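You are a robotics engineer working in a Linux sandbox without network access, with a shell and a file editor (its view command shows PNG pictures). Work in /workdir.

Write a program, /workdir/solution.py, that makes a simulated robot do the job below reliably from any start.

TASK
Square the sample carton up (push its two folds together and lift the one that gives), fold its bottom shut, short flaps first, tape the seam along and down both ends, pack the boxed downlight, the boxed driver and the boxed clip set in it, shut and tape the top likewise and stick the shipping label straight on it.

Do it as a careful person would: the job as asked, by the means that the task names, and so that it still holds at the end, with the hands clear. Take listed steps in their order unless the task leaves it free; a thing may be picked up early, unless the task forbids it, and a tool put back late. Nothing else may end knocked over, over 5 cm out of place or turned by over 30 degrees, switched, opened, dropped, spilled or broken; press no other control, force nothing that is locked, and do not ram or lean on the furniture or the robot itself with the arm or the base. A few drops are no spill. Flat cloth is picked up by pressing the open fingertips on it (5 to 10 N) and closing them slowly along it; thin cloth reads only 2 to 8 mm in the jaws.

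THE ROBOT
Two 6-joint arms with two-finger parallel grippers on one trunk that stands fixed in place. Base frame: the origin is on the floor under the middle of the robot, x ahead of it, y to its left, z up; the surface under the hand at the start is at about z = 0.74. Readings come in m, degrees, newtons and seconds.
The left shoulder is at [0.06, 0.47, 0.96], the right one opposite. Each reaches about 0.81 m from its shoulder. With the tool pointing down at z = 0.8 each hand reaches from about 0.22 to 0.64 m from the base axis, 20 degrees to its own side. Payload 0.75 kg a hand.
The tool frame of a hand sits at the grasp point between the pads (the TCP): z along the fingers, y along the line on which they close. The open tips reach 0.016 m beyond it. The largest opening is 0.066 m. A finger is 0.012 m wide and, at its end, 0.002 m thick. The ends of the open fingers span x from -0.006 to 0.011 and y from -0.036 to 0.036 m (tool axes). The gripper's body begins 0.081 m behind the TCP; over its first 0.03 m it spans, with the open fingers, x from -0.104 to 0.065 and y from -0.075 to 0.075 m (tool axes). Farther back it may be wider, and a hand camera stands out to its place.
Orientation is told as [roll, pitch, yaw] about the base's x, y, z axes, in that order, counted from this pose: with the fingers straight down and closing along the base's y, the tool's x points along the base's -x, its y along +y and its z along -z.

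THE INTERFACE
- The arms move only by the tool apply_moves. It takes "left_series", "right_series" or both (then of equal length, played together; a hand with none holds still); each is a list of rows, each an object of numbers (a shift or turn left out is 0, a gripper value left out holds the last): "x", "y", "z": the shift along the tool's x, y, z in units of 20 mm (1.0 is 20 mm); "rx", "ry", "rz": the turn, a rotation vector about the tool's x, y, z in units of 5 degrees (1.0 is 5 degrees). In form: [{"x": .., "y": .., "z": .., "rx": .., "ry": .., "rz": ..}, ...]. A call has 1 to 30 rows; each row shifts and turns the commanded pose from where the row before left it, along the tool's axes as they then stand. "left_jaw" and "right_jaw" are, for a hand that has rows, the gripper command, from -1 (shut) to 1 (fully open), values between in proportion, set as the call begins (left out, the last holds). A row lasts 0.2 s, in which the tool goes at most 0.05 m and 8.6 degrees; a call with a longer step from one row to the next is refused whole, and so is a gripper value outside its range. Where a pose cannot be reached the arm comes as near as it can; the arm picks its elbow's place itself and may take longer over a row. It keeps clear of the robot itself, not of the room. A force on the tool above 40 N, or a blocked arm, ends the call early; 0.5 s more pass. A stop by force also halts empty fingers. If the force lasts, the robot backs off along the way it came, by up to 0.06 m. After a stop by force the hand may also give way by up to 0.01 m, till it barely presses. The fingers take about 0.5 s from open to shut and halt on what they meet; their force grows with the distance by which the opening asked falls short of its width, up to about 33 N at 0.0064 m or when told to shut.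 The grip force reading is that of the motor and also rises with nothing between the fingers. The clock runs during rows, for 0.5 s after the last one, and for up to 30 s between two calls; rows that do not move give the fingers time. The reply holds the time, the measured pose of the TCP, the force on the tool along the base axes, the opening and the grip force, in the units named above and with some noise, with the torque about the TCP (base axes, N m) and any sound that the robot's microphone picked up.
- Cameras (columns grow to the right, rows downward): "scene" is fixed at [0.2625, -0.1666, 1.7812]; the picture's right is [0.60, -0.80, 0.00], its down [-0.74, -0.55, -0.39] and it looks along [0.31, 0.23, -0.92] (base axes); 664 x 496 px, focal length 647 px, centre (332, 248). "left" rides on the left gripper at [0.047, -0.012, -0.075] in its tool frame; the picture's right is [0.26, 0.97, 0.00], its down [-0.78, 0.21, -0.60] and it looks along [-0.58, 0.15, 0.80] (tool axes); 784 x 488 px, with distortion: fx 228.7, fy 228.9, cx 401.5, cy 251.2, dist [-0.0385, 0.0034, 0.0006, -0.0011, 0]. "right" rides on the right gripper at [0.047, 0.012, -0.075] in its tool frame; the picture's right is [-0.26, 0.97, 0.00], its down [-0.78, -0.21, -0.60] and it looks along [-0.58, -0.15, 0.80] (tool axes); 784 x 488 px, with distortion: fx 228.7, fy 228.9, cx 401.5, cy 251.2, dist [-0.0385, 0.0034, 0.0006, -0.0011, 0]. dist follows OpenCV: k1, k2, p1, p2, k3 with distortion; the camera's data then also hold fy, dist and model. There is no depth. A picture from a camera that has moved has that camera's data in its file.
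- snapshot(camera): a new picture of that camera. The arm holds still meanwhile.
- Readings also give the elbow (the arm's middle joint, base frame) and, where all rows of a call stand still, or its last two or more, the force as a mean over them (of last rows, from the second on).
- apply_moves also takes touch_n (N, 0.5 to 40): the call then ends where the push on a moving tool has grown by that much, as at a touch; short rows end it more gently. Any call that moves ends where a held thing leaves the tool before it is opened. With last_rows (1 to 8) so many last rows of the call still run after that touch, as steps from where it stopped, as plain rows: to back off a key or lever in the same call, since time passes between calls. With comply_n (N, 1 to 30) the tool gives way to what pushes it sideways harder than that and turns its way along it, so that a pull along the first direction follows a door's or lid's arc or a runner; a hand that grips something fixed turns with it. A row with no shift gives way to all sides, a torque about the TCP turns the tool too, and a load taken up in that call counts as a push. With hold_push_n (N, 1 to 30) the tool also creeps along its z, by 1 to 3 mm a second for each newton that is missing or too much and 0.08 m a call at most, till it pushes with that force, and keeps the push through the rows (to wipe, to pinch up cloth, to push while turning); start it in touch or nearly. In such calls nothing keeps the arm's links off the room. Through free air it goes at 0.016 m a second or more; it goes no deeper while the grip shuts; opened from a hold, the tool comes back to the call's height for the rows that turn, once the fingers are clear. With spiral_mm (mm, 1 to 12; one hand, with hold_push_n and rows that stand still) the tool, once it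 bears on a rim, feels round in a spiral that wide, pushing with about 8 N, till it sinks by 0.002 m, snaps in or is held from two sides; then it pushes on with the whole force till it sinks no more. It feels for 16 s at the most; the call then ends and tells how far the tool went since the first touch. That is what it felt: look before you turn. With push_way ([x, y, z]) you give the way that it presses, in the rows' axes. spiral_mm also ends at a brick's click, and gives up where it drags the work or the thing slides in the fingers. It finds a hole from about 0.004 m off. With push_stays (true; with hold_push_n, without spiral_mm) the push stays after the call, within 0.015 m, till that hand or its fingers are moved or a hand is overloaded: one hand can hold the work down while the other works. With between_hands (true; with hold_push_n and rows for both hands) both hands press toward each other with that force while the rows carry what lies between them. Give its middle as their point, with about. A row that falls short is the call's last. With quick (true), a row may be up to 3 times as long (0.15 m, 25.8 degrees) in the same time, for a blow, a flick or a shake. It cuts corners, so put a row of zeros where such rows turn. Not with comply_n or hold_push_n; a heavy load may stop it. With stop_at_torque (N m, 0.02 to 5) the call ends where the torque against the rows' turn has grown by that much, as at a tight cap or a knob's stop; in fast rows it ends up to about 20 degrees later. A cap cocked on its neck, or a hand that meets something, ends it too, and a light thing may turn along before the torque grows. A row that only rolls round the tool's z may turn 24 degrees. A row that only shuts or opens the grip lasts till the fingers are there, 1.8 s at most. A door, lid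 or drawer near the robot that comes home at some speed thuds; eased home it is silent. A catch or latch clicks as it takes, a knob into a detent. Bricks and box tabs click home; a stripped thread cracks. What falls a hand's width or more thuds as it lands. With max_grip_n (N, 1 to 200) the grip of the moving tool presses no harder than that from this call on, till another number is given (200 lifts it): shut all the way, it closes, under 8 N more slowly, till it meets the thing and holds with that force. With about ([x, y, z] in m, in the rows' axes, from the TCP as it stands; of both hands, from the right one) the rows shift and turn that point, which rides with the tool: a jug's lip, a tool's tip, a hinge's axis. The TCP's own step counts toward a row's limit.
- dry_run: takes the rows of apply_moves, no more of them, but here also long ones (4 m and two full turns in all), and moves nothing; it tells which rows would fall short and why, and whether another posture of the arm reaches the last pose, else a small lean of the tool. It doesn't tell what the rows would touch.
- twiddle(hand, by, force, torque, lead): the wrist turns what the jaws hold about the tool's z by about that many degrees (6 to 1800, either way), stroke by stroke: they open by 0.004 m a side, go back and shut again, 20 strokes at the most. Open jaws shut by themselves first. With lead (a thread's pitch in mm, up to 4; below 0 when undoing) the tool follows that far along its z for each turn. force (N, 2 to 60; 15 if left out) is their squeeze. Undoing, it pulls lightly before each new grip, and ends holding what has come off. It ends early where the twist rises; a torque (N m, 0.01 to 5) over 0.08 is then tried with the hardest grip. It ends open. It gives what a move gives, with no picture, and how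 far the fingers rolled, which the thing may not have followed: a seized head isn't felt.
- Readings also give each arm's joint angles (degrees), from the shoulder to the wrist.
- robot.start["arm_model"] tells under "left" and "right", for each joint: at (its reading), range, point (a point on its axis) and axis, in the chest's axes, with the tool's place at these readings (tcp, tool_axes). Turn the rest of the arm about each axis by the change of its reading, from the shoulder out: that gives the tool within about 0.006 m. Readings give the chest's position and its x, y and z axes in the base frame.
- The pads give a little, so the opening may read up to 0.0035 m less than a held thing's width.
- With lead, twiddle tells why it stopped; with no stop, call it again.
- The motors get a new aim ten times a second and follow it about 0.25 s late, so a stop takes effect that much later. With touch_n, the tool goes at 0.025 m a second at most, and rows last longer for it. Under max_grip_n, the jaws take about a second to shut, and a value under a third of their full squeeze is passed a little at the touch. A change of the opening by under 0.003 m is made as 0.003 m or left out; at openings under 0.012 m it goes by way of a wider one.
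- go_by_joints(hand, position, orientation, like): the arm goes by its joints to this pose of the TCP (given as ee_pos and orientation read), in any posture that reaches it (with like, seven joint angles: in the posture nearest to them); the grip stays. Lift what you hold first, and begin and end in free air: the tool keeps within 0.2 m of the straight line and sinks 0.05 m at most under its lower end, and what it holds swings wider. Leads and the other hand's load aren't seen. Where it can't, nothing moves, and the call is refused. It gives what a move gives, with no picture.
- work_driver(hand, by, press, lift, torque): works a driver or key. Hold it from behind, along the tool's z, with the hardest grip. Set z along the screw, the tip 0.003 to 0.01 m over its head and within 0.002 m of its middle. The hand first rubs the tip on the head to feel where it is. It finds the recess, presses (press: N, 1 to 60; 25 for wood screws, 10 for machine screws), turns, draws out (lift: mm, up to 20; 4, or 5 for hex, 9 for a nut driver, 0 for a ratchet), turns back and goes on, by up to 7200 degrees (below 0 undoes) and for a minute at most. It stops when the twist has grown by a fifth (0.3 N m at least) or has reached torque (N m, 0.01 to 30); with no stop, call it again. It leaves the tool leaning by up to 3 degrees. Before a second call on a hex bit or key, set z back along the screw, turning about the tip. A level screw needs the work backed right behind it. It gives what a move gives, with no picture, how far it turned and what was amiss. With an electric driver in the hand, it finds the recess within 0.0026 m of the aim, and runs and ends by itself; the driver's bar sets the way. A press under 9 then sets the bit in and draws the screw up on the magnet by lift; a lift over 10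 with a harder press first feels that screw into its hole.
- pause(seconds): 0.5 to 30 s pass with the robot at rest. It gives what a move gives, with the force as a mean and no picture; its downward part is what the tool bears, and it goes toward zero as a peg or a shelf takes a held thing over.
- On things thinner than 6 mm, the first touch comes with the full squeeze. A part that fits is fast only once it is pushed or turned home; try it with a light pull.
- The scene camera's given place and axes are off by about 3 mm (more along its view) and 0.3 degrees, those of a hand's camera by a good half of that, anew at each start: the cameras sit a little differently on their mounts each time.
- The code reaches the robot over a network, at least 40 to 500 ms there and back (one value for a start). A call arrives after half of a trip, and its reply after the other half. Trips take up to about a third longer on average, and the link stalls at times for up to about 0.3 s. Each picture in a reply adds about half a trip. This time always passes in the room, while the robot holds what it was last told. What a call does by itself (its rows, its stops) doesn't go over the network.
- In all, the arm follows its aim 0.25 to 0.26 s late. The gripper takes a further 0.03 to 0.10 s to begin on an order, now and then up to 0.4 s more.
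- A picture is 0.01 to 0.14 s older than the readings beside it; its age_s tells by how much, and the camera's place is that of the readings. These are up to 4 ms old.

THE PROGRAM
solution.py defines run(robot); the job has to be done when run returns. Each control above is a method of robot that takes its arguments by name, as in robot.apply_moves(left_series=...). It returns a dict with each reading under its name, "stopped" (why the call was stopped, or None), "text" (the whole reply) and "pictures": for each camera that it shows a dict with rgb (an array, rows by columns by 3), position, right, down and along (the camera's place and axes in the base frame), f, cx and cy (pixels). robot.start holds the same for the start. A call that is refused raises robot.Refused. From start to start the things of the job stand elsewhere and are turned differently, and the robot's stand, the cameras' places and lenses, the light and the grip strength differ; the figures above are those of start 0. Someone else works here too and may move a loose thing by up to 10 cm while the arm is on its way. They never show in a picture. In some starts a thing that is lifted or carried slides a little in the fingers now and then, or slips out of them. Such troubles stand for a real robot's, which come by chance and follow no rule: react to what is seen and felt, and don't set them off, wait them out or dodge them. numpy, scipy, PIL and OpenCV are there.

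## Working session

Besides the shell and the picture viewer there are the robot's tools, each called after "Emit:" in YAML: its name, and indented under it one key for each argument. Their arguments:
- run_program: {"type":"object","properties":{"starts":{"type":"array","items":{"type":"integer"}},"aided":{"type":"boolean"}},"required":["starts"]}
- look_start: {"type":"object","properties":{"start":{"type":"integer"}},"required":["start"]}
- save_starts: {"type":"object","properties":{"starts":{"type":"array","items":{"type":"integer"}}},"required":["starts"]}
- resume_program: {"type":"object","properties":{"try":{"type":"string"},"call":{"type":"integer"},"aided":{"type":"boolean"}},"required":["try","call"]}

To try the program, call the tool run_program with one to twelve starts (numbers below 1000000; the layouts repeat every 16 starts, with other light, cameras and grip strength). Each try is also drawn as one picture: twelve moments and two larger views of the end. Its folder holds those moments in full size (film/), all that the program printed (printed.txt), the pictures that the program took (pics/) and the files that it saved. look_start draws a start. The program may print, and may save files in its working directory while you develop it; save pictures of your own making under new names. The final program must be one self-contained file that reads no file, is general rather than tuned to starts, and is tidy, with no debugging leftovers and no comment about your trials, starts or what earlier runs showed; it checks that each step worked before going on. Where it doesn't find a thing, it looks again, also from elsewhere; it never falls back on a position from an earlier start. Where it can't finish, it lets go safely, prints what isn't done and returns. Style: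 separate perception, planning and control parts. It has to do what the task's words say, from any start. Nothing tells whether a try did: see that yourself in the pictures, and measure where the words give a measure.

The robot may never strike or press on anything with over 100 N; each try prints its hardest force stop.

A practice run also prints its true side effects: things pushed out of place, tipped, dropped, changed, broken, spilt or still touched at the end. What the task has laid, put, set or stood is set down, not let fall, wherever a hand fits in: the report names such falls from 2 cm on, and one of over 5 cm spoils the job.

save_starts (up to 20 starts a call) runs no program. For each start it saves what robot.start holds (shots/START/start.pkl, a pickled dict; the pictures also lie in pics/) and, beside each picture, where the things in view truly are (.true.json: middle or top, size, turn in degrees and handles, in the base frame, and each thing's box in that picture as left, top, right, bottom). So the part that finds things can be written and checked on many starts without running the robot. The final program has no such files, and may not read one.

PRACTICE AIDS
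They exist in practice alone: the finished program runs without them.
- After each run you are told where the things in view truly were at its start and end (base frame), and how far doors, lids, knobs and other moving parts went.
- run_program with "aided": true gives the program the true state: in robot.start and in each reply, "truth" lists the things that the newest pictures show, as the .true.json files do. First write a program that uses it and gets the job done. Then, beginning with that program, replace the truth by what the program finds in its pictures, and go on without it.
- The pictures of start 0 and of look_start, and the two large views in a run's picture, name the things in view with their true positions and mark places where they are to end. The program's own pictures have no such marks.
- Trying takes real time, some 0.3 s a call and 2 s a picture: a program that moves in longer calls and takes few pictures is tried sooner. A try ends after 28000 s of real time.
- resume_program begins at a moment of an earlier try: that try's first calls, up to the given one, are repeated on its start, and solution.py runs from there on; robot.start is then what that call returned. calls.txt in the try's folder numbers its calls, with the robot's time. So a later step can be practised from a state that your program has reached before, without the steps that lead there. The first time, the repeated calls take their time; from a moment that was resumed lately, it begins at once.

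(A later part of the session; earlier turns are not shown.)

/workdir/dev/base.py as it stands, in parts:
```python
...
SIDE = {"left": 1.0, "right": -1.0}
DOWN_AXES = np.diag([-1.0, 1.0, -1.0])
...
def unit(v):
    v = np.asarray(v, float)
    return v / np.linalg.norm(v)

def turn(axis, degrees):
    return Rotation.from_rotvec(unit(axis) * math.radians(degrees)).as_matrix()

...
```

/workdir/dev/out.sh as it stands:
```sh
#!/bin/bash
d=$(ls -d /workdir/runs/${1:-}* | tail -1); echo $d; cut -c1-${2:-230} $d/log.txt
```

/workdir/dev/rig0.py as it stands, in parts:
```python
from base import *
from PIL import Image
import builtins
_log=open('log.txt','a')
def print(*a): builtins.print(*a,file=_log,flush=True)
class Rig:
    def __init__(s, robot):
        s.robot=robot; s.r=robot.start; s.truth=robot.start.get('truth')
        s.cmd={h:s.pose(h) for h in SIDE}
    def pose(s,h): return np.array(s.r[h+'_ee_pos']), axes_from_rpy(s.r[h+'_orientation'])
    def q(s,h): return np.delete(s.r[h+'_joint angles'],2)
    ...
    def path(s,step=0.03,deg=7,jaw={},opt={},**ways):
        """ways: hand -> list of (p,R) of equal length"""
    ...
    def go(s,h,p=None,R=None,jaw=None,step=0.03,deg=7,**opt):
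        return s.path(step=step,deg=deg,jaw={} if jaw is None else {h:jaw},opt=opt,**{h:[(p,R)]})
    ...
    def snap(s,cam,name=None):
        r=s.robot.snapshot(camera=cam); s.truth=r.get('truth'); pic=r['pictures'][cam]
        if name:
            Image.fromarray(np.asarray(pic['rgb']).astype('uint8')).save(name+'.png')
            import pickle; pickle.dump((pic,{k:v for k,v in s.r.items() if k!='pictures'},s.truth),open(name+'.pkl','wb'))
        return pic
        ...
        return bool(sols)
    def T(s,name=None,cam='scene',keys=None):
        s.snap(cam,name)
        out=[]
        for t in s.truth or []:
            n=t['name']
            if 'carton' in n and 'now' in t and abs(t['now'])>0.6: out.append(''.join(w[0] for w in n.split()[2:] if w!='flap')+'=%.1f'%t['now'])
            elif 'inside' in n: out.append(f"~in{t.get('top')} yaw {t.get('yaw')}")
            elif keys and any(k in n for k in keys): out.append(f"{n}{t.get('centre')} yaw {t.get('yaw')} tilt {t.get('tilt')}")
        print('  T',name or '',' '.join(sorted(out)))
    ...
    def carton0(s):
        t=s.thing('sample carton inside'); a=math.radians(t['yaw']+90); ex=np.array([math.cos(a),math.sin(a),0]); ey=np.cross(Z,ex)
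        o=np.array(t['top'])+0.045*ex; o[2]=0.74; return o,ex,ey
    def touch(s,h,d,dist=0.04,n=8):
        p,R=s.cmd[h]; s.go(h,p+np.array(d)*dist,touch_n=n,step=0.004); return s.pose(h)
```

Emit:
run_program:
  starts: [11]
  aided: true

```text
start 11: the program ran to its end; ended at 340 s after 329 calls; force stops 0; side effects: none; picture: runs/019_start11/film.png
truly, at the start (base frame, m): sample carton middle [0.378, 0.009, 0.742], turned -102.0 degrees; boxed downlight middle [0.495, 0.324, 0.761], turned -60.0 degrees; sample carton inside top [0.334, 0.018, 0.828], turned -102.0 degrees; boxed driver middle [0.305, 0.422, 0.756], turned 6.0 degrees; boxed clip set middle [0.321, 0.292, 0.755], turned -37.0 degrees; shipping label middle [0.66, -0.255, 0.815], turned -91.0 degrees; sample carton back wall middle [0.343, -0.158, 0.752], turned to 178.0 degrees (shut 90.0, open 0.0); sample carton back bottom flap middle [0.251, -0.138, 0.752], turned to 0.0 degrees (shut 90.0, open 0.0); sample carton left wall middle [0.385, 0.043, 0.749], turned to 2.0 degrees (shut 90.0, open 0.0); sample carton back top flap middle [0.434, -0.177, 0.752], turned to 0.0 degrees (shut 90.0, open 0.0); sample carton front bottom flap middle [0.286, 0.028, 0.742], turned to 0.0 degrees (shut 90.0, open 0.0); sample carton left bottom flap middle [0.297, 0.062, 0.749], turned to 0.0 degrees (shut 90.0, open 0.0); sample carton front top flap middle [0.469, -0.011, 0.742], turned to 0.0 degrees (shut 90.0, open 0.0); sample carton left top flap middle [0.473, 0.024, 0.749], turned to 0.0 degrees (shut 90.0, open 0.0); leaflet middle [0.727, 0.136, 0.873], turned -86.0 degrees; red tape gun middle [0.428, -0.428, 0.769], turned -16.0 degrees
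truly, at the end (base frame, m): sample carton middle [0.44, -0.01, 0.742], turned -106.0 degrees; boxed downlight middle [0.495, 0.324, 0.761], turned -60.0 degrees; sample carton inside top [0.398, 0.003, 0.828], turned -106.0 degrees; boxed driver middle [0.305, 0.422, 0.756], turned 6.0 degrees; boxed clip set middle [0.321, 0.292, 0.755], turned -37.0 degrees; shipping label middle [0.66, -0.255, 0.815], turned -91.0 degrees; sample carton right wall middle [0.383, -0.207, 0.745], turned to 2.0 degrees (shut 90.0, open 0.0); sample carton left wall middle [0.45, 0.024, 0.749], turned to 2.0 degrees (shut 90.0, open 0.0); sample carton right bottom flap middle [0.297, -0.182, 0.745], turned to -0.0 degrees (shut 90.0, open 0.0); sample carton back wall middle [0.393, -0.173, 0.752], turned to 178.0 degrees (shut 90.0, open 0.0); sample carton left bottom flap middle [0.364, 0.049, 0.749], turned to 0.0 degrees (shut 90.0, open 0.0); sample carton left top flap middle [0.537, -0.001, 0.749], turned to 0.0 degrees (shut 90.0, open 0.0); sample carton back bottom flap middle [0.303, -0.147, 0.751], turned to 0.4 degrees (shut 90.0, open 0.0); red tape gun middle [0.427, -0.431, 0.769], turned -9.0 degrees; sample carton back top flap middle [0.483, -0.199, 0.751], turned to 0.4 degrees (shut 90.0, open 0.0); sample carton front bottom flap middle [0.35, 0.016, 0.742], turned to 0.1 degrees (shut 90.0, open 0.0)
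truly, parts that move: sample carton back wall turns from 90 (shut) to 0 (open) degrees: 178 at the start, 168.5 to 178 on the way, 178 at the end; sample carton back bottom flap turns from 90 (shut) to 0 (open) degrees: 0 at the start, 0 to 0.4 on the way, 0.4 at the end; sample carton left wall turns from 90 (shut) to 0 (open) degrees: 2 at the start, 2 to 11.6 on the way, 2 at the end; sample carton back top flap turns from 90 (shut) to 0 (open) degrees: 0 at the start, 0 to 0.4 on the way, 0.4 at the end; sample carton front bottom flap turns from 90 (shut) to 0 (open) degrees: 0 at the start, 0 to 0.1 on the way, 0.1 at the end; sample carton left bottom flap turns from 90 (shut) to 0 (open) degrees: 0 at the start, 0 to 0 on the way, 0 at the end; sample carton front top flap turns from 90 (shut) to 0 (open) degrees: 0 at the start, 0 to 0 on the way, 0 at the end; sample carton left top flap turns from 90 (shut) to 0 (open) degrees: 0 at the start, 0 to 0 on the way, 0 at the end
```

```bash
cd /workdir; dev/out.sh | sed 's/np.float64//g' | cut -c1-150
```

```text
/workdir/runs/019_start11
-10 17 step 10 F ((24.0), (-29.0)) lw 2.0 [ 23. 132.   2.] [   4. -281.   30.] [0.352, 0.03, 0.835]
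-20 17 step 7 F ((18.0), (-26.0)) lw 10.8 [ 21. 124.   4.] [   4. -286.   32.] [0.352, 0.015, 0.828]
-30 17 step 4 F ((14.0), (-19.0)) lw 11.2 [ 16. 118.   4.] [  -2. -292.   33.] [0.354, 0.006, 0.828]
-20 5 step 7 F ((17.0), (-22.0)) lw 10.8 [ 18. 123.   4.] [  -3. -292.   33.] [0.363, 0.005, 0.828]
-20 28 step 10 F ((21.0), (-27.0)) lw 2.0 [ 20. 126.   4.] [   5. -280.   32.] [0.375, 0.008, 0.836]
-10 28 step 10 F ((11.0), (-14.0)) lw 2.0 [ 21. 116.  11.] [  -1. -265.   35.] [0.383, 0.019, 0.837]
-30 28 step 10 F ((19.0), (-25.0)) lw 2.0 [ 19. 126.   4.] [   3. -280.   31.] [0.386, 0.028, 0.836]
-30 5 step 6 F ((14.0), (-19.0)) lw 11.6 [ 13. 124.   4.] [  -2. -291.   34.] [0.385, 0.019, 0.828]
0 17 step 10 F ((18.0), (-23.0)) lw 2.0 [ 21. 132.   8.] [  -1. -280.   32.] [0.401, 0.03, 0.836]
-25 40 step 10 F ((17.0), (-21.0)) lw 2.0 [ 16. 128.   4.] [   6. -276.   32.] [0.405, 0.029, 0.835]
-25 22 step 10 F ((16.0), (-23.0)) lw 2.0 [ 14. 127.   4.] [  -1. -283.   32.] [0.409, 0.029, 0.836]
-15 12 step 10 F ((4.0), (-4.0)) lw 2.0 [  6. 100.   8.] [ -10. -263.   40.] [0.399, -0.001, 0.828]
```

```bash
cd /workdir
cat > solution.py <<'E'
import sys; sys.path.insert(0,'/workdir/dev')
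from rig0 import *
sind=lambda a:math.sin(math.radians(a)); cosd=lambda a:math.cos(math.radians(a))
def run(robot):
    g=Rig(robot); D=DOWN_AXES
    tip=np.array([0,0,0.015])
    tl,tr=-29,8
    o,ex,ey=g.carton0(); F=np.column_stack([ex,ey,Z])
    def P(y,z,t,x=0): R=F@turn(X,t)@D; return (o+ex*x+ey*y+Z*z-R@tip,R)
    tz=lambda h,tip=tip:((g.pose(h)[0]+g.pose(h)[1]@tip-o)@F)
    def rep(n): g.T(n); print('     ',(1000*tz('left')).round(),(1000*tz('right')).round(),g.r['left_wrist_force'],g.r['right_wrist_force'])
    g.path(jaw={'left':-1,'right':-1},left=[P(0.132,0.15,tl),P(0.132,0.025,tl)],right=[P(-0.31,0.15,tr),P(-0.312,0.025,tr)])
    g.touch('left',-Z); zl=tz('left')[2]
    g.touch('right',-Z); zr=tz('right')[2]
    g.path(step=0.004,left=[P(0.132,zl+0.006,tl),P(0.116,zl+0.003,tl),P(0.114,zl-0.002,tl)],right=[P(-0.312,zr+0.008,tr)]*3)
    g.path(step=0.004,left=[P(0.112,zl-0.002,tl,-0.005)]*2,right=[P(-0.305,zr+0.003,tr),P(-0.282,zr+0.003,tr)]); rep('a')
    g.path(step=0.004,left=[P(0.108,zl-0.002,tl,-0.008),P(0.098,zl-0.002,tl,-0.012)],right=[P(-0.278,0.04,tr),P(-0.262,0.04,tr)]); rep('b')
    def C(a,h,d,t): return P(-0.12-0.17*cosd(a)-0.0035*sind(a)-0.002-h*math.tan(math.radians(20-t))+d, 0.0035+0.17*sind(a)+0.0035-h,t)
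    g.path(step=0.006,left=[P(0.105,zl-0.002,tl,-0.008),P(0.112,zl-0.002,tl,-0.005)],right=[C(20,0.002,0.028,8),C(30,0.003,0.02,6)]); rep('c')
    g.path(step=0.006,left=[P(0.116,zl-0.002,-34,-0.003),P(0.118,zl-0.002,-38),P(0.118,zl-0.002,-42)],right=[C(40,0.008,0.016,4),C(50,0.015,0.012,2),C(60,0.02,0.01,0)]); rep('d')
    g.path(step=0.006,left=[P(0.118,zl-0.002,-45)]*2,right=[C(70,0.025,0.01,0),C(80,0.028,0.01,0)]); rep('e')
    g.path(step=0.006,right=[C(90,0.03,0.01,0)]); rep('f')
    g.path(step=0.01,right=[C(80,0.025,0,0),C(70,0.02,-0.005,0),C(60,0.02,-0.015,0),C(60,-0.03,-0.015,0)]); rep('g')
E
```

```text
(no output)
```

Emit:
run_program:
  starts: [11]
  aided: true

```text
start 11: the program ran to its end; ended at 33 s after 18 calls; force stops 1, the hardest at 40 N; side effects: none; picture: runs/020_start11/film.png
truly, at the start (base frame, m): sample carton middle [0.378, 0.009, 0.742], turned -102.0 degrees; boxed downlight middle [0.495, 0.324, 0.761], turned -60.0 degrees; sample carton inside top [0.334, 0.018, 0.828], turned -102.0 degrees; boxed driver middle [0.305, 0.422, 0.756], turned 6.0 degrees; boxed clip set middle [0.321, 0.292, 0.755], turned -37.0 degrees; shipping label middle [0.66, -0.255, 0.815], turned -91.0 degrees; sample carton back wall middle [0.343, -0.158, 0.752], turned to 178.0 degrees (shut 90.0, open 0.0); sample carton back bottom flap middle [0.251, -0.138, 0.752], turned to 0.0 degrees (shut 90.0, open 0.0); sample carton left wall middle [0.385, 0.043, 0.749], turned to 2.0 degrees (shut 90.0, open 0.0); sample carton back top flap middle [0.434, -0.177, 0.752], turned to 0.0 degrees (shut 90.0, open 0.0); sample carton front bottom flap middle [0.286, 0.028, 0.742], turned to 0.0 degrees (shut 90.0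, open 0.0); sample carton left bottom flap middle [0.297, 0.062, 0.749], turned to 0.0 degrees (shut 90.0, open 0.0); sample carton front top flap middle [0.469, -0.011, 0.742], turned to 0.0 degrees (shut 90.0, open 0.0); sample carton left top flap middle [0.473, 0.024, 0.749], turned to 0.0 degrees (shut 90.0, open 0.0); leaflet middle [0.727, 0.136, 0.873], turned -86.0 degrees; red tape gun middle [0.428, -0.428, 0.769], turned -16.0 degrees
truly, at the end (base frame, m): sample carton middle [0.388, 0.015, 0.742], turned -103.0 degrees; boxed downlight middle [0.495, 0.324, 0.761], turned -60.0 degrees; sample carton inside top [0.344, 0.025, 0.828], turned -103.0 degrees; boxed driver middle [0.305, 0.422, 0.756], turned 6.0 degrees; boxed clip set middle [0.321, 0.292, 0.755], turned -37.0 degrees; shipping label middle [0.66, -0.255, 0.815], turned -91.0 degrees; sample carton left wall middle [0.398, 0.058, 0.782], turned to 25.4 degrees (shut 90.0, open 0.0); sample carton left bottom flap middle [0.31, 0.078, 0.782], turned to 0.0 degrees (shut 90.0, open 0.0); sample carton left top flap middle [0.485, 0.038, 0.782], turned to 0.0 degrees (shut 90.0, open 0.0); sample carton back wall middle [0.353, -0.134, 0.819], turned to 154.6 degrees (shut 90.0, open 0.0); sample carton front bottom flap middle [0.296, 0.036, 0.742], turned to 0.5 degrees (shut 90.0, open 0.0); sample carton back bottom flap middle [0.262, -0.113, 0.819], turned to 0.0 degrees (shut 90.0, open 0.0); sample carton front top flap middle [0.479, -0.006, 0.742], turned to 0.2 degrees (shut 90.0, open 0.0); sample carton back top flap middle [0.445, -0.156, 0.819], turned to 0.0 degrees (shut 90.0, open 0.0); sample carton right bottom flap middle [0.256, -0.157, 0.778], turned to -0.0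 degrees (shut 90.0, open 0.0); leaflet middle [0.727, 0.136, 0.873], turned -86.0 degrees
truly, parts that move: sample carton back wall turns from 90 (shut) to 0 (open) degrees: 178 at the start, 90.5 to 178 on the way, 154.6 at the end; sample carton back bottom flap turns from 90 (shut) to 0 (open) degrees: 0 at the start, 0 to 0 on the way, 0 at the end; sample carton left wall turns from 90 (shut) to 0 (open) degrees: 2 at the start, 2 to 89.5 on the way, 25.4 at the end; sample carton back top flap turns from 90 (shut) to 0 (open) degrees: 0 at the start, 0 to 0 on the way, 0 at the end; sample carton front bottom flap turns from 90 (shut) to 0 (open) degrees: 0 at the start, 0 to 0.5 on the way, 0.5 at the end; sample carton left bottom flap turns from 90 (shut) to 0 (open) degrees: 0 at the start, 0 to 0 on the way, 0 at the end; sample carton front top flap turns from 90 (shut) to 0 (open) degrees: 0 at the start, 0 to 0.2 on the way, 0.2 at the end; sample carton left top flap turns from 90 (shut) to 0 (open) degrees: 0 at the start, 0 to 0 on the way, 0 at the end
```

```bash
cd /workdir; dev/out.sh | cut -c1-150; tail -2 runs/020*/calls.txt
```

```text
/workdir/runs/020_start11
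  T a bw=178.0 lw=2.0 ~in[0.339, 0.014, 0.83] yaw -103.0
      [  6. 119.   6.] [   3. -297.    4.] [1.7, 6.5, 9.8] [-10.2, -20.3, 17.6]
  T b bw=169.2 lw=10.8 ~in[0.341, 0.019, 0.828] yaw -103.0
      [  6. 124.   4.] [   3. -290.   32.] [1.9, 16.1, 11.2] [-8.8, -25.1, 4.6]
  T c bw=152.5 lw=27.5 ~in[0.343, 0.024, 0.828] yaw -103.0
      [  8. 130.   2.] [   5. -269.   79.] [0.5, 9.1, 3.8] [-3.4, -13.6, 0.2]
  T d bw=125.5 lw=54.5 ~in[0.344, 0.026, 0.829] yaw -103.0
      [ 10. 132.   2.] [   8. -218.  139.] [0.9, 8.2, 2.8] [-8.3, -15.3, 13.7]
STOPPED stopped in row 10 (right hand): the force on the tool passed its limit at 40 N (the readings are from after the stop); the commanded pose is n
  T e bw=103.5 lw=76.5 ~in[0.345, 0.024, 0.83] yaw -103.0
      [ 10. 131.   2.] [   8. -167.  153.] [0.1, -1.0, 1.1] [1.0, 1.6, -1.6]
  T f bw=90.5 lw=89.5 ~in[0.344, 0.024, 0.83] yaw -103.0
      [ 10. 131.   2.] [   7. -132.  158.] [0.5, 0.3, 2.0] [-2.0, -5.2, 2.9]
  T g bw=154.6 lw=25.4 ~in[0.344, 0.025, 0.828] yaw -103.0
      [ 10. 131.   2.] [   1. -219.  182.] [0.2, 0.4, 0.4] [-0.1, 0.1, -1.7]
17 33.0 s apply_moves
18 33.1 s snapshot
```

```bash
cd /workdir
cat > solution.py <<'E'
import sys; sys.path.insert(0,'/workdir/dev')
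from rig0 import *
sind=lambda a:math.sin(math.radians(a)); cosd=lambda a:math.cos(math.radians(a))
def run(robot):
    g=Rig(robot); D=DOWN_AXES
    tip=np.array([0,0,0.015]); g.snap('scene')
    o,ex,ey=g.carton0(); F=np.column_stack([ex,ey,Z])
    def P(y,z,t,x=0): R=F@turn(X,t)@D; return (o+ex*x+ey*y+Z*z-R@tip,R)
    tz=lambda h,tip=tip:((g.pose(h)[0]+g.pose(h)[1]@tip-o)@F)
    def rep(n): g.T(n); print('     ',(1000*tz('left')).round(),(1000*tz('right')).round(),g.r['left_wrist_force'],g.r['right_wrist_force'])
    def C(a,h,d,t=0): return P(-0.12-0.17*cosd(a)-0.0035*sind(a)-0.002-h*math.tan(math.radians(20-t))+d, 0.0035+0.17*sind(a)+0.0035-h,t)
    for i in range(2): g.r=robot.pause(seconds=30); rep('hold')
    g.path(step=0.01,right=[C(a,0.02,-0.005) for a in range(80,39,-10)]+[C(30,0.02,-0.02)]); rep('rel')
    g.r=robot.pause(seconds=30); rep('rel30')
    for k in range(2):
        g.path(step=0.01,right=[C(a,0.02,0.003) for a in range(30,96,5)]); rep('up')
        g.path(step=0.01,right=[C(a,0.02,-0.005) for a in range(80,39,-10)]+[C(30,0.02,-0.02)]); rep('rel')
E
```

```text
(no output)
```

Emit:
resume_program:
  try: "020_start11"
  call: 15
  aided: true

```text
start 11: the program ran to its end; ended at 150 s after 17 calls; force stops 1, the hardest at 40 N; side effects: order is still touched; picture: runs/021_start11/film.png
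truly, at the start (base frame, m): sample carton middle [0.378, 0.009, 0.742], turned -102.0 degrees; boxed downlight middle [0.495, 0.324, 0.761], turned -60.0 degrees; sample carton inside top [0.334, 0.018, 0.828], turned -102.0 degrees; boxed driver middle [0.305, 0.422, 0.756], turned 6.0 degrees; boxed clip set middle [0.321, 0.292, 0.755], turned -37.0 degrees; shipping label middle [0.66, -0.255, 0.815], turned -91.0 degrees; sample carton back wall middle [0.343, -0.158, 0.752], turned to 178.0 degrees (shut 90.0, open 0.0); sample carton back bottom flap middle [0.251, -0.138, 0.752], turned to 0.0 degrees (shut 90.0, open 0.0); sample carton left wall middle [0.385, 0.043, 0.749], turned to 2.0 degrees (shut 90.0, open 0.0); sample carton back top flap middle [0.434, -0.177, 0.752], turned to 0.0 degrees (shut 90.0, open 0.0); sample carton front bottom flap middle [0.286, 0.028, 0.742], turned to 0.0 degrees (shut 90.0, open 0.0); sample carton left bottom flap middle [0.297, 0.062, 0.749], turned to 0.0 degrees (shut 90.0, open 0.0); sample carton front top flap middle [0.469, -0.011, 0.742], turned to 0.0 degrees (shut 90.0, open 0.0); sample carton left top flap middle [0.473, 0.024, 0.749], turned to 0.0 degrees (shut 90.0, open 0.0); leaflet middle [0.727, 0.136, 0.873], turned -86.0 degrees; red tape gun middle [0.428, -0.428, 0.769], turned -16.0 degrees
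truly, at the end (base frame, m): sample carton middle [0.39, 0.017, 0.742], turned -102.0 degrees; boxed downlight middle [0.495, 0.324, 0.761], turned -60.0 degrees; sample carton inside top [0.347, 0.026, 0.828], turned -102.0 degrees; boxed driver middle [0.305, 0.422, 0.756], turned 6.0 degrees; boxed clip set middle [0.321, 0.292, 0.755], turned -37.0 degrees; shipping label middle [0.66, -0.255, 0.815], turned -91.0 degrees; sample carton left wall middle [0.402, 0.071, 0.799], turned to 39.4 degrees (shut 90.0, open 0.0); sample carton right wall middle [0.352, -0.166, 0.796], turned to 39.4 degrees (shut 90.0, open 0.0); sample carton left top flap middle [0.49, 0.053, 0.799], turned to 0.0 degrees (shut 90.0, open 0.0); sample carton left bottom flap middle [0.314, 0.09, 0.799], turned to 0.0 degrees (shut 90.0, open 0.0); sample carton right bottom flap middle [0.264, -0.147, 0.796], turned to -0.0 degrees (shut 90.0, open 0.0); sample carton front bottom flap middle [0.298, 0.036, 0.742], turned to 0.4 degrees (shut 90.0, open 0.0); sample carton front top flap middle [0.482, -0.002, 0.742], turned to 0.2 degrees (shut 90.0, open 0.0); sample carton back wall middle [0.363, -0.112, 0.853], turned to 140.6 degrees (shut 90.0, open 0.0); sample carton back bottom flap middle [0.271, -0.092, 0.853], turned to 0.0 degrees (shut 90.0, open 0.0); sample carton back top flap middle [0.455, -0.131, 0.853], turned to 0.0 degrees (shut 90.0, open 0.0)
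truly, parts that move: sample carton back wall turns from 90 (shut) to 0 (open) degrees: 178 at the start, 79.2 to 178 on the way, 140.6 at the end; sample carton back bottom flap turns from 90 (shut) to 0 (open) degrees: 0 at the start, 0 to 0 on the way, 0 at the end; sample carton left wall turns from 90 (shut) to 0 (open) degrees: 2 at the start, 2 to 100.8 on the way, 39.4 at the end; sample carton back top flap turns from 90 (shut) to 0 (open) degrees: 0 at the start, 0 to 0 on the way, 0 at the end; sample carton front bottom flap turns from 90 (shut) to 0 (open) degrees: 0 at the start, 0 to 0.5 on the way, 0.4 at the end; sample carton left bottom flap turns from 90 (shut) to 0 (open) degrees: 0 at the start, 0 to 0 on the way, 0 at the end; sample carton front top flap turns from 90 (shut) to 0 (open) degrees: 0 at the start, 0 to 0.2 on the way, 0.2 at the end; sample carton left top flap turns from 90 (shut) to 0 (open) degrees: 0 at the start, 0 to 0 on the way, 0 at the end
```

```bash
cd /workdir; dev/out.sh | cut -c1-150; cat runs/021*/calls.txt | tail -22
```

```text
/workdir/runs/021_start11
  T hold bw=89.6 lw=90.4 ~in[0.344, 0.024, 0.83] yaw -103.0
      [ -1. 124.   2.] [  -0. -136.  157.] [-0.2, -0.2, 0.8] [-0.7, -2.3, 3.6]
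  T hold bw=89.3 lw=90.7 ~in[0.343, 0.024, 0.83] yaw -103.0
      [ -1. 124.   2.] [  -1. -136.  157.] [-0.2, -0.2, -0.2] [-0.2, -2.0, 2.5]
  T rel bw=144.8 lw=35.2 ~in[0.344, 0.026, 0.828] yaw -103.0
      [ -1. 124.   2.] [  -5. -292.   67.] [-0.6, -0.2, 0.6] [3.3, 3.6, -0.5]
  T rel30 bw=144.8 lw=35.2 ~in[0.344, 0.026, 0.828] yaw -103.0
      [ -1. 124.   2.] [  -5. -293.   68.] [-1.2, 0.6, 1.8] [1.5, 1.7, -1.4]
  T up bw=79.8 lw=100.2 ~in[0.343, 0.015, 0.831] yaw -102.0
      [ -1. 126.   2.] [  -0. -119.  152.] [-0.8, 2.1, 0.9] [-4.6, -8.3, 0.0]
  T rel bw=142.8 lw=37.2 ~in[0.345, 0.027, 0.828] yaw -102.0
      [ -0. 126.   2.] [  -5. -291.   67.] [-0.9, 1.4, 1.0] [2.6, 2.6, -2.6]
  T up bw=79.2 lw=100.8 ~in[0.345, 0.013, 0.831] yaw -101.0
      [ -0. 126.   2.] [  -1. -118.  151.] [0.1, 2.3, 1.5] [-4.9, -8.2, -0.4]
  T rel bw=140.6 lw=39.4 ~in[0.347, 0.026, 0.828] yaw -102.0
      [ -0. 126.   2.] [  -5. -292.   67.] [-0.8, 1.3, 1.5] [2.7, 3.1, -1.7]
11 23.2 s apply_moves
12 23.3 s snapshot
13 26.0 s apply_moves
14 26.1 s snapshot
15 28.6 s apply_moves
16 28.6 s snapshot
17 59.3 s pause
18 59.3 s snapshot
19 90.1 s pause
20 90.2 s snapshot
21 94.8 s apply_moves
22 94.8 s snapshot
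23 125.6 s pause
24 125.7 s snapshot
25 132.3 s apply_moves
26 132.4 s snapshot
27 137.5 s apply_moves
28 137.6 s snapshot
29 144.2 s apply_moves
30 144.3 s snapshot
31 149.5 s apply_moves
32 149.6 s snapshot
```

```bash
cd /workdir
cat > solution.py <<'E'
import sys; sys.path.insert(0,'/workdir/dev')
from rig0 import *
sind=lambda a:math.sin(math.radians(a)); cosd=lambda a:math.cos(math.radians(a))
def run(robot):
    g=Rig(robot); D=DOWN_AXES
    tip=np.array([0,0,0.015]); g.snap('scene')
    o,ex,ey=g.carton0(); F=np.column_stack([ex,ey,Z])
    def P(y,z,t,x=0): R=F@turn(X,t)@D; return (o+ex*x+ey*y+Z*z-R@tip,R)
    tz=lambda h,tip=tip:((g.pose(h)[0]+g.pose(h)[1]@tip-o)@F)
    def rep(n): g.T(n); print('     ',(1000*tz('left')).round(),(1000*tz('right')).round(),g.r['left_wrist_force'],g.r['right_wrist_force'],'base',(1000*(g.carton0()[0]-o)@F).round())
    s=-0.15
    g.path(step=0.01,left=[P(0.124,0.008,-45),P(0.120+s,0.008,-45)],right=[P(-0.136,0.157,0),P(-0.134+s,0.16,0)]); rep('shift')
    o,ex,ey=g.carton0(); F=np.column_stack([ex,ey,Z])
    def W(a,r,d=0,t=0): return P(-0.12-r*cosd(a)-(0.006-d)*sind(a),0.0035+r*sind(a)-(0.006-d)*cosd(a),t)
    g.path(step=0.004,right=[W(90,0.145,-0.004)]); rep('press')
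    g.path(step=0.02,left=[P(0.2,0.03,-45),P(0.32,0.2,-20)]); rep('free')
    for a in (100,110,120,130,145,160,175):
        g.path(step=0.006,right=[W(a,0.143,0.003,(a-90)*0.15)]); rep('a%d'%a)
    g.path(step=0.01,right=[W(a,0.15,-0.003,(a-90)*0.15) for a in range(170,59,-10)]); rep('rel')
E
```

```text
(no output)
```

Emit:
resume_program:
  try: "020_start11"
  call: 15
  aided: true

```text
start 11: the program crashed; ended at 29 s after 1 calls; force stops 0; side effects: order right is still touched; order left is still touched; picture: runs/022_start11/film.png
truly, at the start (base frame, m): sample carton middle [0.378, 0.009, 0.742], turned -102.0 degrees; boxed downlight middle [0.495, 0.324, 0.761], turned -60.0 degrees; sample carton inside top [0.334, 0.018, 0.828], turned -102.0 degrees; boxed driver middle [0.305, 0.422, 0.756], turned 6.0 degrees; boxed clip set middle [0.321, 0.292, 0.755], turned -37.0 degrees; shipping label middle [0.66, -0.255, 0.815], turned -91.0 degrees; sample carton back wall middle [0.343, -0.158, 0.752], turned to 178.0 degrees (shut 90.0, open 0.0); sample carton back bottom flap middle [0.251, -0.138, 0.752], turned to 0.0 degrees (shut 90.0, open 0.0); sample carton left wall middle [0.385, 0.043, 0.749], turned to 2.0 degrees (shut 90.0, open 0.0); sample carton back top flap middle [0.434, -0.177, 0.752], turned to 0.0 degrees (shut 90.0, open 0.0); sample carton front bottom flap middle [0.286, 0.028, 0.742], turned to 0.0 degrees (shut 90.0, open 0.0); sample carton left bottom flap middle [0.297, 0.062, 0.749], turned to 0.0 degrees (shut 90.0, open 0.0); sample carton front top flap middle [0.469, -0.011, 0.742], turned to 0.0 degrees (shut 90.0, open 0.0); sample carton left top flap middle [0.473, 0.024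, 0.749], turned to 0.0 degrees (shut 90.0, open 0.0); leaflet middle [0.727, 0.136, 0.873], turned -86.0 degrees; red tape gun middle [0.428, -0.428, 0.769], turned -16.0 degrees
truly, at the end (base frame, m): sample carton middle [0.388, 0.015, 0.743], turned -103.0 degrees; boxed downlight middle [0.495, 0.324, 0.761], turned -60.0 degrees; boxed driver middle [0.305, 0.422, 0.756], turned 6.0 degrees; boxed clip set middle [0.321, 0.292, 0.755], turned -37.0 degrees; shipping label middle [0.66, -0.255, 0.815], turned -91.0 degrees; sample carton left wall middle [0.415, 0.132, 0.831], turned to 89.5 degrees (shut 90.0, open 0.0); sample carton right wall middle [0.36, -0.106, 0.829], turned to 89.5 degrees (shut 90.0, open 0.0); sample carton left bottom flap middle [0.327, 0.152, 0.831], turned to 0.0 degrees (shut 90.0, open 0.0); sample carton left top flap middle [0.503, 0.111, 0.831], turned to 0.0 degrees (shut 90.0, open 0.0); sample carton right bottom flap middle [0.273, -0.086, 0.828], turned to -0.0 degrees (shut 90.0, open 0.0); sample carton right top flap middle [0.448, -0.126, 0.828], turned to -0.0 degrees (shut 90.0, open 0.0); sample carton back wall middle [0.387, 0.011, 0.917], turned to 90.5 degrees (shut 90.0, open 0.0); sample carton back bottom flap middle [0.296, 0.032, 0.917], turned to 0.0 degrees (shut 90.0, open 0.0); sample carton front bottom flap middle [0.296, 0.036, 0.743], turned to 0.5 degrees (shut 90.0, open 0.0); sample carton back top flap middle [0.479, -0.01, 0.917], turned to 0.0 degrees (shut 90.0, open 0.0); sample carton front top flap middle [0.479, -0.006, 0.743], turned to 0.1 degrees (shut 90.0, open 0.0)
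truly, parts that move: sample carton back wall turns from 90 (shut) to 0 (open) degrees: 178 at the start, 90.5 to 178 on the way, 90.5 at the end; sample carton back bottom flap turns from 90 (shut) to 0 (open) degrees: 0 at the start, 0 to 0 on the way, 0 at the end; sample carton left wall turns from 90 (shut) to 0 (open) degrees: 2 at the start, 2 to 89.5 on the way, 89.5 at the end; sample carton back top flap turns from 90 (shut) to 0 (open) degrees: 0 at the start, 0 to 0 on the way, 0 at the end; sample carton front bottom flap turns from 90 (shut) to 0 (open) degrees: 0 at the start, 0 to 0.5 on the way, 0.5 at the end; sample carton left bottom flap turns from 90 (shut) to 0 (open) degrees: 0 at the start, 0 to 0 on the way, 0 at the end; sample carton front top flap turns from 90 (shut) to 0 (open) degrees: 0 at the start, 0 to 0.1 on the way, 0.1 at the end; sample carton left top flap turns from 90 (shut) to 0 (open) degrees: 0 at the start, 0 to 0 on the way, 0 at the end
Traceback (most recent call last):
  File "solution.py", line 7, in run
    o,ex,ey=g.carton0(); F=np.column_stack([ex,ey,Z])
            ~~~~~~~~~^^
  File "/workdir/dev/rig0.py", line 84, in carton0
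    t=s.thing('sample carton inside'); a=math.radians(t['yaw']+90); ex=np.array([math.cos(a),math.sin(a),0]); ey=np.cross(Z,ex)
                                                      ~^^^^^^^
TypeError: 'NoneType' object is not subscriptable
```

```bash
cd /workdir; dev/out.sh | cut -c1-150
```

```text
/workdir/runs/022_start11
```

```bash
cd /workdir; cat > dev/cmodel.py <<'E'
from base import *
L,W,T=0.24,0.17,0.0035
FL=0.086
HH={'front':0.0505,'back':0.0505,'left':0.047,'right':0.047}
def walls(th):
    """wall -> (centre, along, inward normal, length); frame: origin front wall centre, x to top, y left, z inward"""
    d=np.array([0,-math.cos(math.radians(th)),math.sin(math.radians(th))]); n=np.cross(X,d)
    A=np.array([0,L/2,T/2]); B=np.array([0,-L/2,T/2])
    return {'front':(np.zeros(3),Y,Z,L),'back':((A+B)/2+W*d+Z*T/2,Y,-Z,L),
            'left':(A+W/2*d-n*T/2,d,n,W),'right':(B+W/2*d+n*T/2,d,-n,W)}
def centres(th,ang):
    out={}
    for w,(c,a,n,l) in walls(th).items():
        out['sample carton'+('' if w=='front' else ' %s wall'%w)]=c
        for e,s in (('top',1),('bottom',-1)):
            f=math.radians(ang.get(w[0]+e[0],0))
            out['sample carton %s %s flap'%(w,e)]=c+X*s*HH[w]+FL/2*(X*s*math.cos(f)+n*math.sin(f))
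    return out
def cpose(truth,ang):
    """updates ang; returns (origin, axes, rms)"""
    for t in truth:
        n=t['name'].split()
        if 'carton' in n and 'now' in t:
            if n[-1]=='wall': ang['th']=180-t['now'] if n[2]=='back' else t['now']
            else: ang[n[2][0]+n[3][0]]=t['now']
    m=centres(ang.get('th',2),ang); P=[];Q=[];U=[];V=[]
    for t in truth:
        if t['name'] in m:
            P.append(m[t['name']]); Q.append(t['centre'])
    if len(P)<3: return None
    P=np.array(P);Q=np.array(Q)
    R=Rotation.align_vectors(Q-Q.mean(0),P-P.mean(0))[0].as_matrix(); o=Q.mean(0)-R@P.mean(0)
    return o,R,np.sqrt(((P@R.T+o-Q)**2).sum(1).mean())
E
python3 - <<'E'
import re
s=open('/workdir/dev/rig0.py').read()
s=s.replace("from PIL import Image","from PIL import Image\nfrom cmodel import cpose\nsind=lambda a:math.sin(math.radians(a)); cosd=lambda a:math.cos(math.radians(a))")
s=s.replace("        s.cmd={h:s.pose(h) for h in SIDE}\n","        s.cmd={h:s.pose(h) for h in SIDE}; s.ang={}; s.known={}; s.cp=None; s.merge()\n    def merge(s):\n        if s.truth:\n            s.known.update({t['name']:t for t in s.truth}); s.cp=cpose(s.truth,s.ang) or s.cp\n    def mid(s):\n        o,R,_=s.cp; th=s.ang.get('th',2); return o+R@np.array([0,-0.085*cosd(th),0.00175+0.085*sind(th)])\n")
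s=s.replace("s.truth=r.get('truth'); pic","s.truth=r.get('truth'); s.merge(); pic")
i=s.index("    def T(s"); j=s.index("    def touch(")
s=s[:i]+'''    def T(s,name=None,cam='scene',keys=None):
        s.snap(cam,name); o,R,e=s.cp
        print('  T',name or '',' '.join('%s=%.0f'%kv for kv in sorted(s.ang.items()) if abs(kv[1])>1.5),'mid',(1000*s.mid()).round().astype(int),'top',R[:,0].round(2),'len',R[:,1].round(2),'e%.1f'%(e*1000),[(t['name'][:12],t.get('centre'),t.get('yaw'),t.get('tilt')) for t in s.truth if keys and any(k in t['name'] for k in keys)] or '')
    def thing(s,name): return s.known.get(name)
    def carton0(s):
        o,R,_=s.cp; ey=unit([R[0,1],R[1,1],0]); return np.array([o[0],o[1],0.74]),np.cross(ey,Z),ey
'''+s[j:]
open('/workdir/dev/rig0.py','w').write(s)
E
cd dev; python3 - <<'E'
import pickle,glob
from cmodel import *
for f in ['../runs/020_start11/%s.pkl'%n for n in 'abcdefg']:
    a={}; o,R,e=cpose(pickle.load(open(f,'rb'))[2],a); print(a['th'],o.round(4),R[:,1].round(3),round(e*1000,2))
E
```

```text
2.0 [0.3824 0.0048 0.7431] [0.224 0.975 0.009] 0.41
10.800000000000011 [0.384  0.0092 0.7417] [0.226 0.974 0.   ] 0.45
27.5 [0.3863 0.0142 0.7422] [0.224 0.975 0.002] 0.5
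54.5 [0.3881 0.0162 0.7424] [0.226 0.974 0.005] 0.53
76.5 [0.3881 0.0149 0.743 ] [0.224 0.975 0.007] 0.5
89.5 [0.3879 0.0148 0.743 ] [0.224 0.975 0.013] 0.59
25.400000000000006 [0.3878 0.0151 0.7421] [ 0.224  0.974 -0.001] 0.6
```

Emit:
resume_program:
  try: "020_start11"
  call: 15
  aided: true

```text
start 11: the program ran to its end; ended at 62 s after 24 calls; force stops 0; side effects: none; picture: runs/023_start11/film.png
truly, at the start (base frame, m): sample carton middle [0.378, 0.009, 0.742], turned -102.0 degrees; boxed downlight middle [0.495, 0.324, 0.761], turned -60.0 degrees; sample carton inside top [0.334, 0.018, 0.828], turned -102.0 degrees; boxed driver middle [0.305, 0.422, 0.756], turned 6.0 degrees; boxed clip set middle [0.321, 0.292, 0.755], turned -37.0 degrees; shipping label middle [0.66, -0.255, 0.815], turned -91.0 degrees; sample carton back wall middle [0.343, -0.158, 0.752], turned to 178.0 degrees (shut 90.0, open 0.0); sample carton back bottom flap middle [0.251, -0.138, 0.752], turned to 0.0 degrees (shut 90.0, open 0.0); sample carton left wall middle [0.385, 0.043, 0.749], turned to 2.0 degrees (shut 90.0, open 0.0); sample carton back top flap middle [0.434, -0.177, 0.752], turned to 0.0 degrees (shut 90.0, open 0.0); sample carton front bottom flap middle [0.286, 0.028, 0.742], turned to 0.0 degrees (shut 90.0, open 0.0); sample carton left bottom flap middle [0.297, 0.062, 0.749], turned to 0.0 degrees (shut 90.0, open 0.0); sample carton front top flap middle [0.469, -0.011, 0.742], turned to 0.0 degrees (shut 90.0, open 0.0); sample carton left top flap middle [0.473, 0.024, 0.749], turned to 0.0 degrees (shut 90.0, open 0.0); leaflet middle [0.727, 0.136, 0.873], turned -86.0 degrees; red tape gun middle [0.428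, -0.428, 0.769], turned -16.0 degrees
truly, at the end (base frame, m): sample carton middle [0.455, 0.175, 0.742], turned -109.0 degrees; boxed downlight middle [0.509, 0.345, 0.761], turned -45.0 degrees; sample carton inside top [0.413, 0.189, 0.828], turned -109.0 degrees; boxed driver middle [0.305, 0.422, 0.756], turned 6.0 degrees; boxed clip set middle [0.327, 0.346, 0.755], turned 14.0 degrees; shipping label middle [0.66, -0.255, 0.815], turned -91.0 degrees; sample carton left wall middle [0.466, 0.209, 0.754], turned to 5.9 degrees (shut 90.0, open 0.0); sample carton left bottom flap middle [0.381, 0.237, 0.754], turned to 0.0 degrees (shut 90.0, open 0.0); sample carton front bottom flap middle [0.366, 0.205, 0.742], turned to 0.4 degrees (shut 90.0, open 0.0); red tape gun middle [0.428, -0.428, 0.769], turned -16.0 degrees; sample carton left top flap middle [0.551, 0.18, 0.754], turned to 0.0 degrees (shut 90.0, open 0.0); sample carton front top flap middle [0.544, 0.145, 0.742], turned to 0.5 degrees (shut 90.0, open 0.0); sample carton back wall middle [0.401, 0.015, 0.763], turned to 174.1 degrees (shut 90.0, open 0.0); sample carton back bottom flap middle [0.312, 0.045, 0.763], turned to 0.0 degrees (shut 90.0, open 0.0); sample carton back top flap middle [0.49, -0.015, 0.763], turned to 0.0 degrees (shut 90.0, open 0.0); sample carton right wall middle [0.39, -0.019, 0.75], turned to 5.9 degrees (shut 90.0, open 0.0)
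truly, parts that move: sample carton back wall turns from 90 (shut) to 0 (open) degrees: 178 at the start, 84.9 to 178 on the way, 174.1 at the end; sample carton back bottom flap turns from 90 (shut) to 0 (open) degrees: 0 at the start, 0 to 0 on the way, 0 at the end; sample carton left wall turns from 90 (shut) to 0 (open) degrees: 2 at the start, 2 to 95.1 on the way, 5.9 at the end; sample carton back top flap turns from 90 (shut) to 0 (open) degrees: 0 at the start, 0 to 0 on the way, 0 at the end; sample carton front bottom flap turns from 90 (shut) to 0 (open) degrees: 0 at the start, 0 to 0.5 on the way, 0.4 at the end; sample carton left bottom flap turns from 90 (shut) to 0 (open) degrees: 0 at the start, 0 to 0 on the way, 0 at the end; sample carton front top flap turns from 90 (shut) to 0 (open) degrees: 0 at the start, 0 to 0.5 on the way, 0.5 at the end; sample carton left top flap turns from 90 (shut) to 0 (open) degrees: 0 at the start, 0 to 0 on the way, 0 at the end
```

```bash
cd /workdir; dev/out.sh | cut -c1-150
```

```text
/workdir/runs/023_start11
  T shift th=92 mid [ 357 -125  834] top [ 0.97 -0.24 -0.  ] len [ 0.24  0.97 -0.  ] e0.5 
      [  2. -22.   6.] [  -4. -279.  155.] [-3.8, 5.2, 1.6] [3.2, 1.6, -0.3] base [   1. -146.    0.]
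  T press th=95 mid [ 358 -122  831] top [ 0.97 -0.24 -0.  ] len [0.24 0.97 0.02] e0.6 
      [ -1. 124.   6.] [  -2. -128.  149.] [-3.4, 4.6, 0.1] [-0.9, -2.0, 1.7] base [ 0. -0.  0.]
  T free th=59 mid [367 -84 816] top [ 0.97 -0.24 -0.  ] len [ 0.24  0.97 -0.  ] e0.5 
      [ -4. 319. 190.] [  -3. -127.  148.] [-0.4, -0.9, -2.9] [-1.1, -1.5, 0.6] base [-0. 89.  0.]
  T a100 th=52 mid [375 -51 811] top [ 0.97 -0.25 -0.  ] len [ 0.25  0.97 -0.  ] e0.5 
      [ -4. 319. 191.] [ -4. -98. 142.] [-0.8, -0.6, -3.5] [-3.1, -3.4, -0.2] base [  0. 131.   0.]
  T a110 th=49 mid [381 -24 808] top [ 0.97 -0.25 -0.  ] len [ 0.25  0.97 -0.  ] e0.5 
      [ -3. 319. 191.] [ -5. -74. 136.] [0.9, -0.6, -2.5] [-3.3, -3.7, 0.2] base [  1. 162.   0.]
  T a120 th=45 mid [388   2 804] top [ 0.97 -0.25  0.  ] len [ 0.25  0.97 -0.  ] e0.6 
      [ -3. 320. 192.] [ -4. -52. 126.] [0.5, 0.1, -2.6] [-3.6, -4.5, -0.5] base [  1. 193.   0.]
  T a130 th=39 mid [395  28 797] top [ 0.97 -0.25  0.  ] len [ 0.25  0.97 -0.  ] e0.5 
      [ -3. 320. 192.] [ -5. -31. 112.] [1.4, -0.2, -1.4] [-3.4, -3.7, 0.4] base [  2. 227.   0.]
  T a145 th=28 mid [405  61 783] top [ 0.97 -0.26 -0.  ] len [ 0.26  0.97 -0.  ] e0.4 
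      [ -3. 319. 193.] [-4. -5. 85.] [0.7, -0.2, -1.6] [-3.9, -5.1, 1.3] base [  4. 270.   0.]
  T a160 th=17 mid [419  83 769] top [ 0.96 -0.29 -0.  ] len [0.29 0.96 0.01] e0.5 
      [ -2. 320. 193.] [-4. 13. 55.] [0.7, -0.9, -1.9] [-1.8, -2.6, 2.5] base [ 15. 300.   0.]
  T a175 th=6 mid [428  95 753] top [ 0.95 -0.32  0.  ] len [0.32 0.95 0.01] e0.5 
      [ -2. 320. 194.] [-3. 25. 20.] [0.8, 0.4, -2.0] [-1.3, -2.3, 2.2] base [ 24. 317.   0.]
  T rel th=6 mid [428  95 752] top [ 0.95 -0.32  0.  ] len [ 0.32  0.95 -0.  ] e0.5 
      [ -2. 320. 195.] [  -4. -195.  126.] [0.8, -0.7, -2.2] [2.5, 2.1, -1.3] base [ 24. 318.   0.]
```

```bash
cd /workdir
cat > solution.py <<'E'
import sys; sys.path.insert(0,'/workdir/dev')
from rig0 import *
def run(robot):
    g=Rig(robot); D=DOWN_AXES
    tip=np.array([0,0,0.015]); up=np.array([0,0.033,0.015]); g.snap('scene')
    o,ex,ey=g.carton0(); F=np.column_stack([ex,ey,Z])
    def P(y,z,t,x=0,tip=tip,Q=D): R=F@turn(X,t)@Q; return (o+ex*x+ey*y+Z*z-R@tip,R)
    tz=lambda h,tip=tip:((g.pose(h)[0]+g.pose(h)[1]@tip-o)@F)
    def rep(n): g.T(n); print('     ',(1000*tz('left')).round(),(1000*tz('right',up)).round(),g.r['left_wrist_force'],g.r['right_wrist_force'],'base',(1000*(g.carton0()[0]-o)@F).round())
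    def V(a,dy=0,dz=0,s=0): return P(s-0.12-0.17*cosd(a)-0.0035*sind(a)+0.0637+0.017*min(cosd(a)/sind(a),0.268)+dy,0.007+0.17*sind(a)+dz,15,tip=up)
    g.path(jaw={'right':1},right=[V(25,-0.012,0.04),V(25,-0.012,0.012)]); rep('pre')
    g.path(step=0.008,right=[V(a,0.006,0.012) for a in (25,35,45)]); rep('a45')
    g.path(step=0.008,right=[V(a,0.006,0.012-(a-45)*0.0002) for a in (55,65,75,85,90)]); rep('a90')
    s=-0.15
    g.path(step=0.01,left=[P(0.124,0.008,-45),P(0.120+s,0.008,-45)],right=[V(90,0,0.006),V(90,0,0.006,s)]); rep('shift')
    g.path(step=0.003,right=[V(90,0,-0.003,s)]); rep('press')
    g.path(step=0.02,left=[P(0.2+s,0.03,-45),P(0.24+s,0.24,-20)]); rep('free')
    g.path(step=0.004,right=[V(100,0,-0.003,s)]); rep('a100')
    o,ex,ey=g.carton0(); F=np.column_stack([ex,ey,Z]); th=g.ang['th']
    Q=turn(Z,-90)@D
    def Lp(a,dz=0): return P(0.12-0.03-0.17*cosd(a),0.007+0.17*sind(a)+dz,-15,Q=Q)
    g.path(jaw={'left':1},left=[Lp(th,0.05),Lp(th,0.025)]); g.touch('left',-Z); rep('ltouch'); dz=tz('left')[2]-0.007-0.17*sind(th); print(dz)
    g.path(left=[Lp(th,dz-0.003)]); g.go('right',g.cmd['right'][0]+np.array([0,-0.05,0.06])); rep('rfree')
    for a in (120,140,160,172):
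        g.path(step=0.008,left=[Lp(b,dz-0.002) for b in (a-10,a)]); rep('a%d'%a)
    g.r=robot.pause(seconds=30); rep('hold')
    g.path(step=0.01,left=[Lp(b,dz-0.001) for b in range(165,89,-5)]); rep('back')
    g.path(step=0.01,left=[Lp(90,0.04)]); rep('rel')
E
```

```text
(no output)
```

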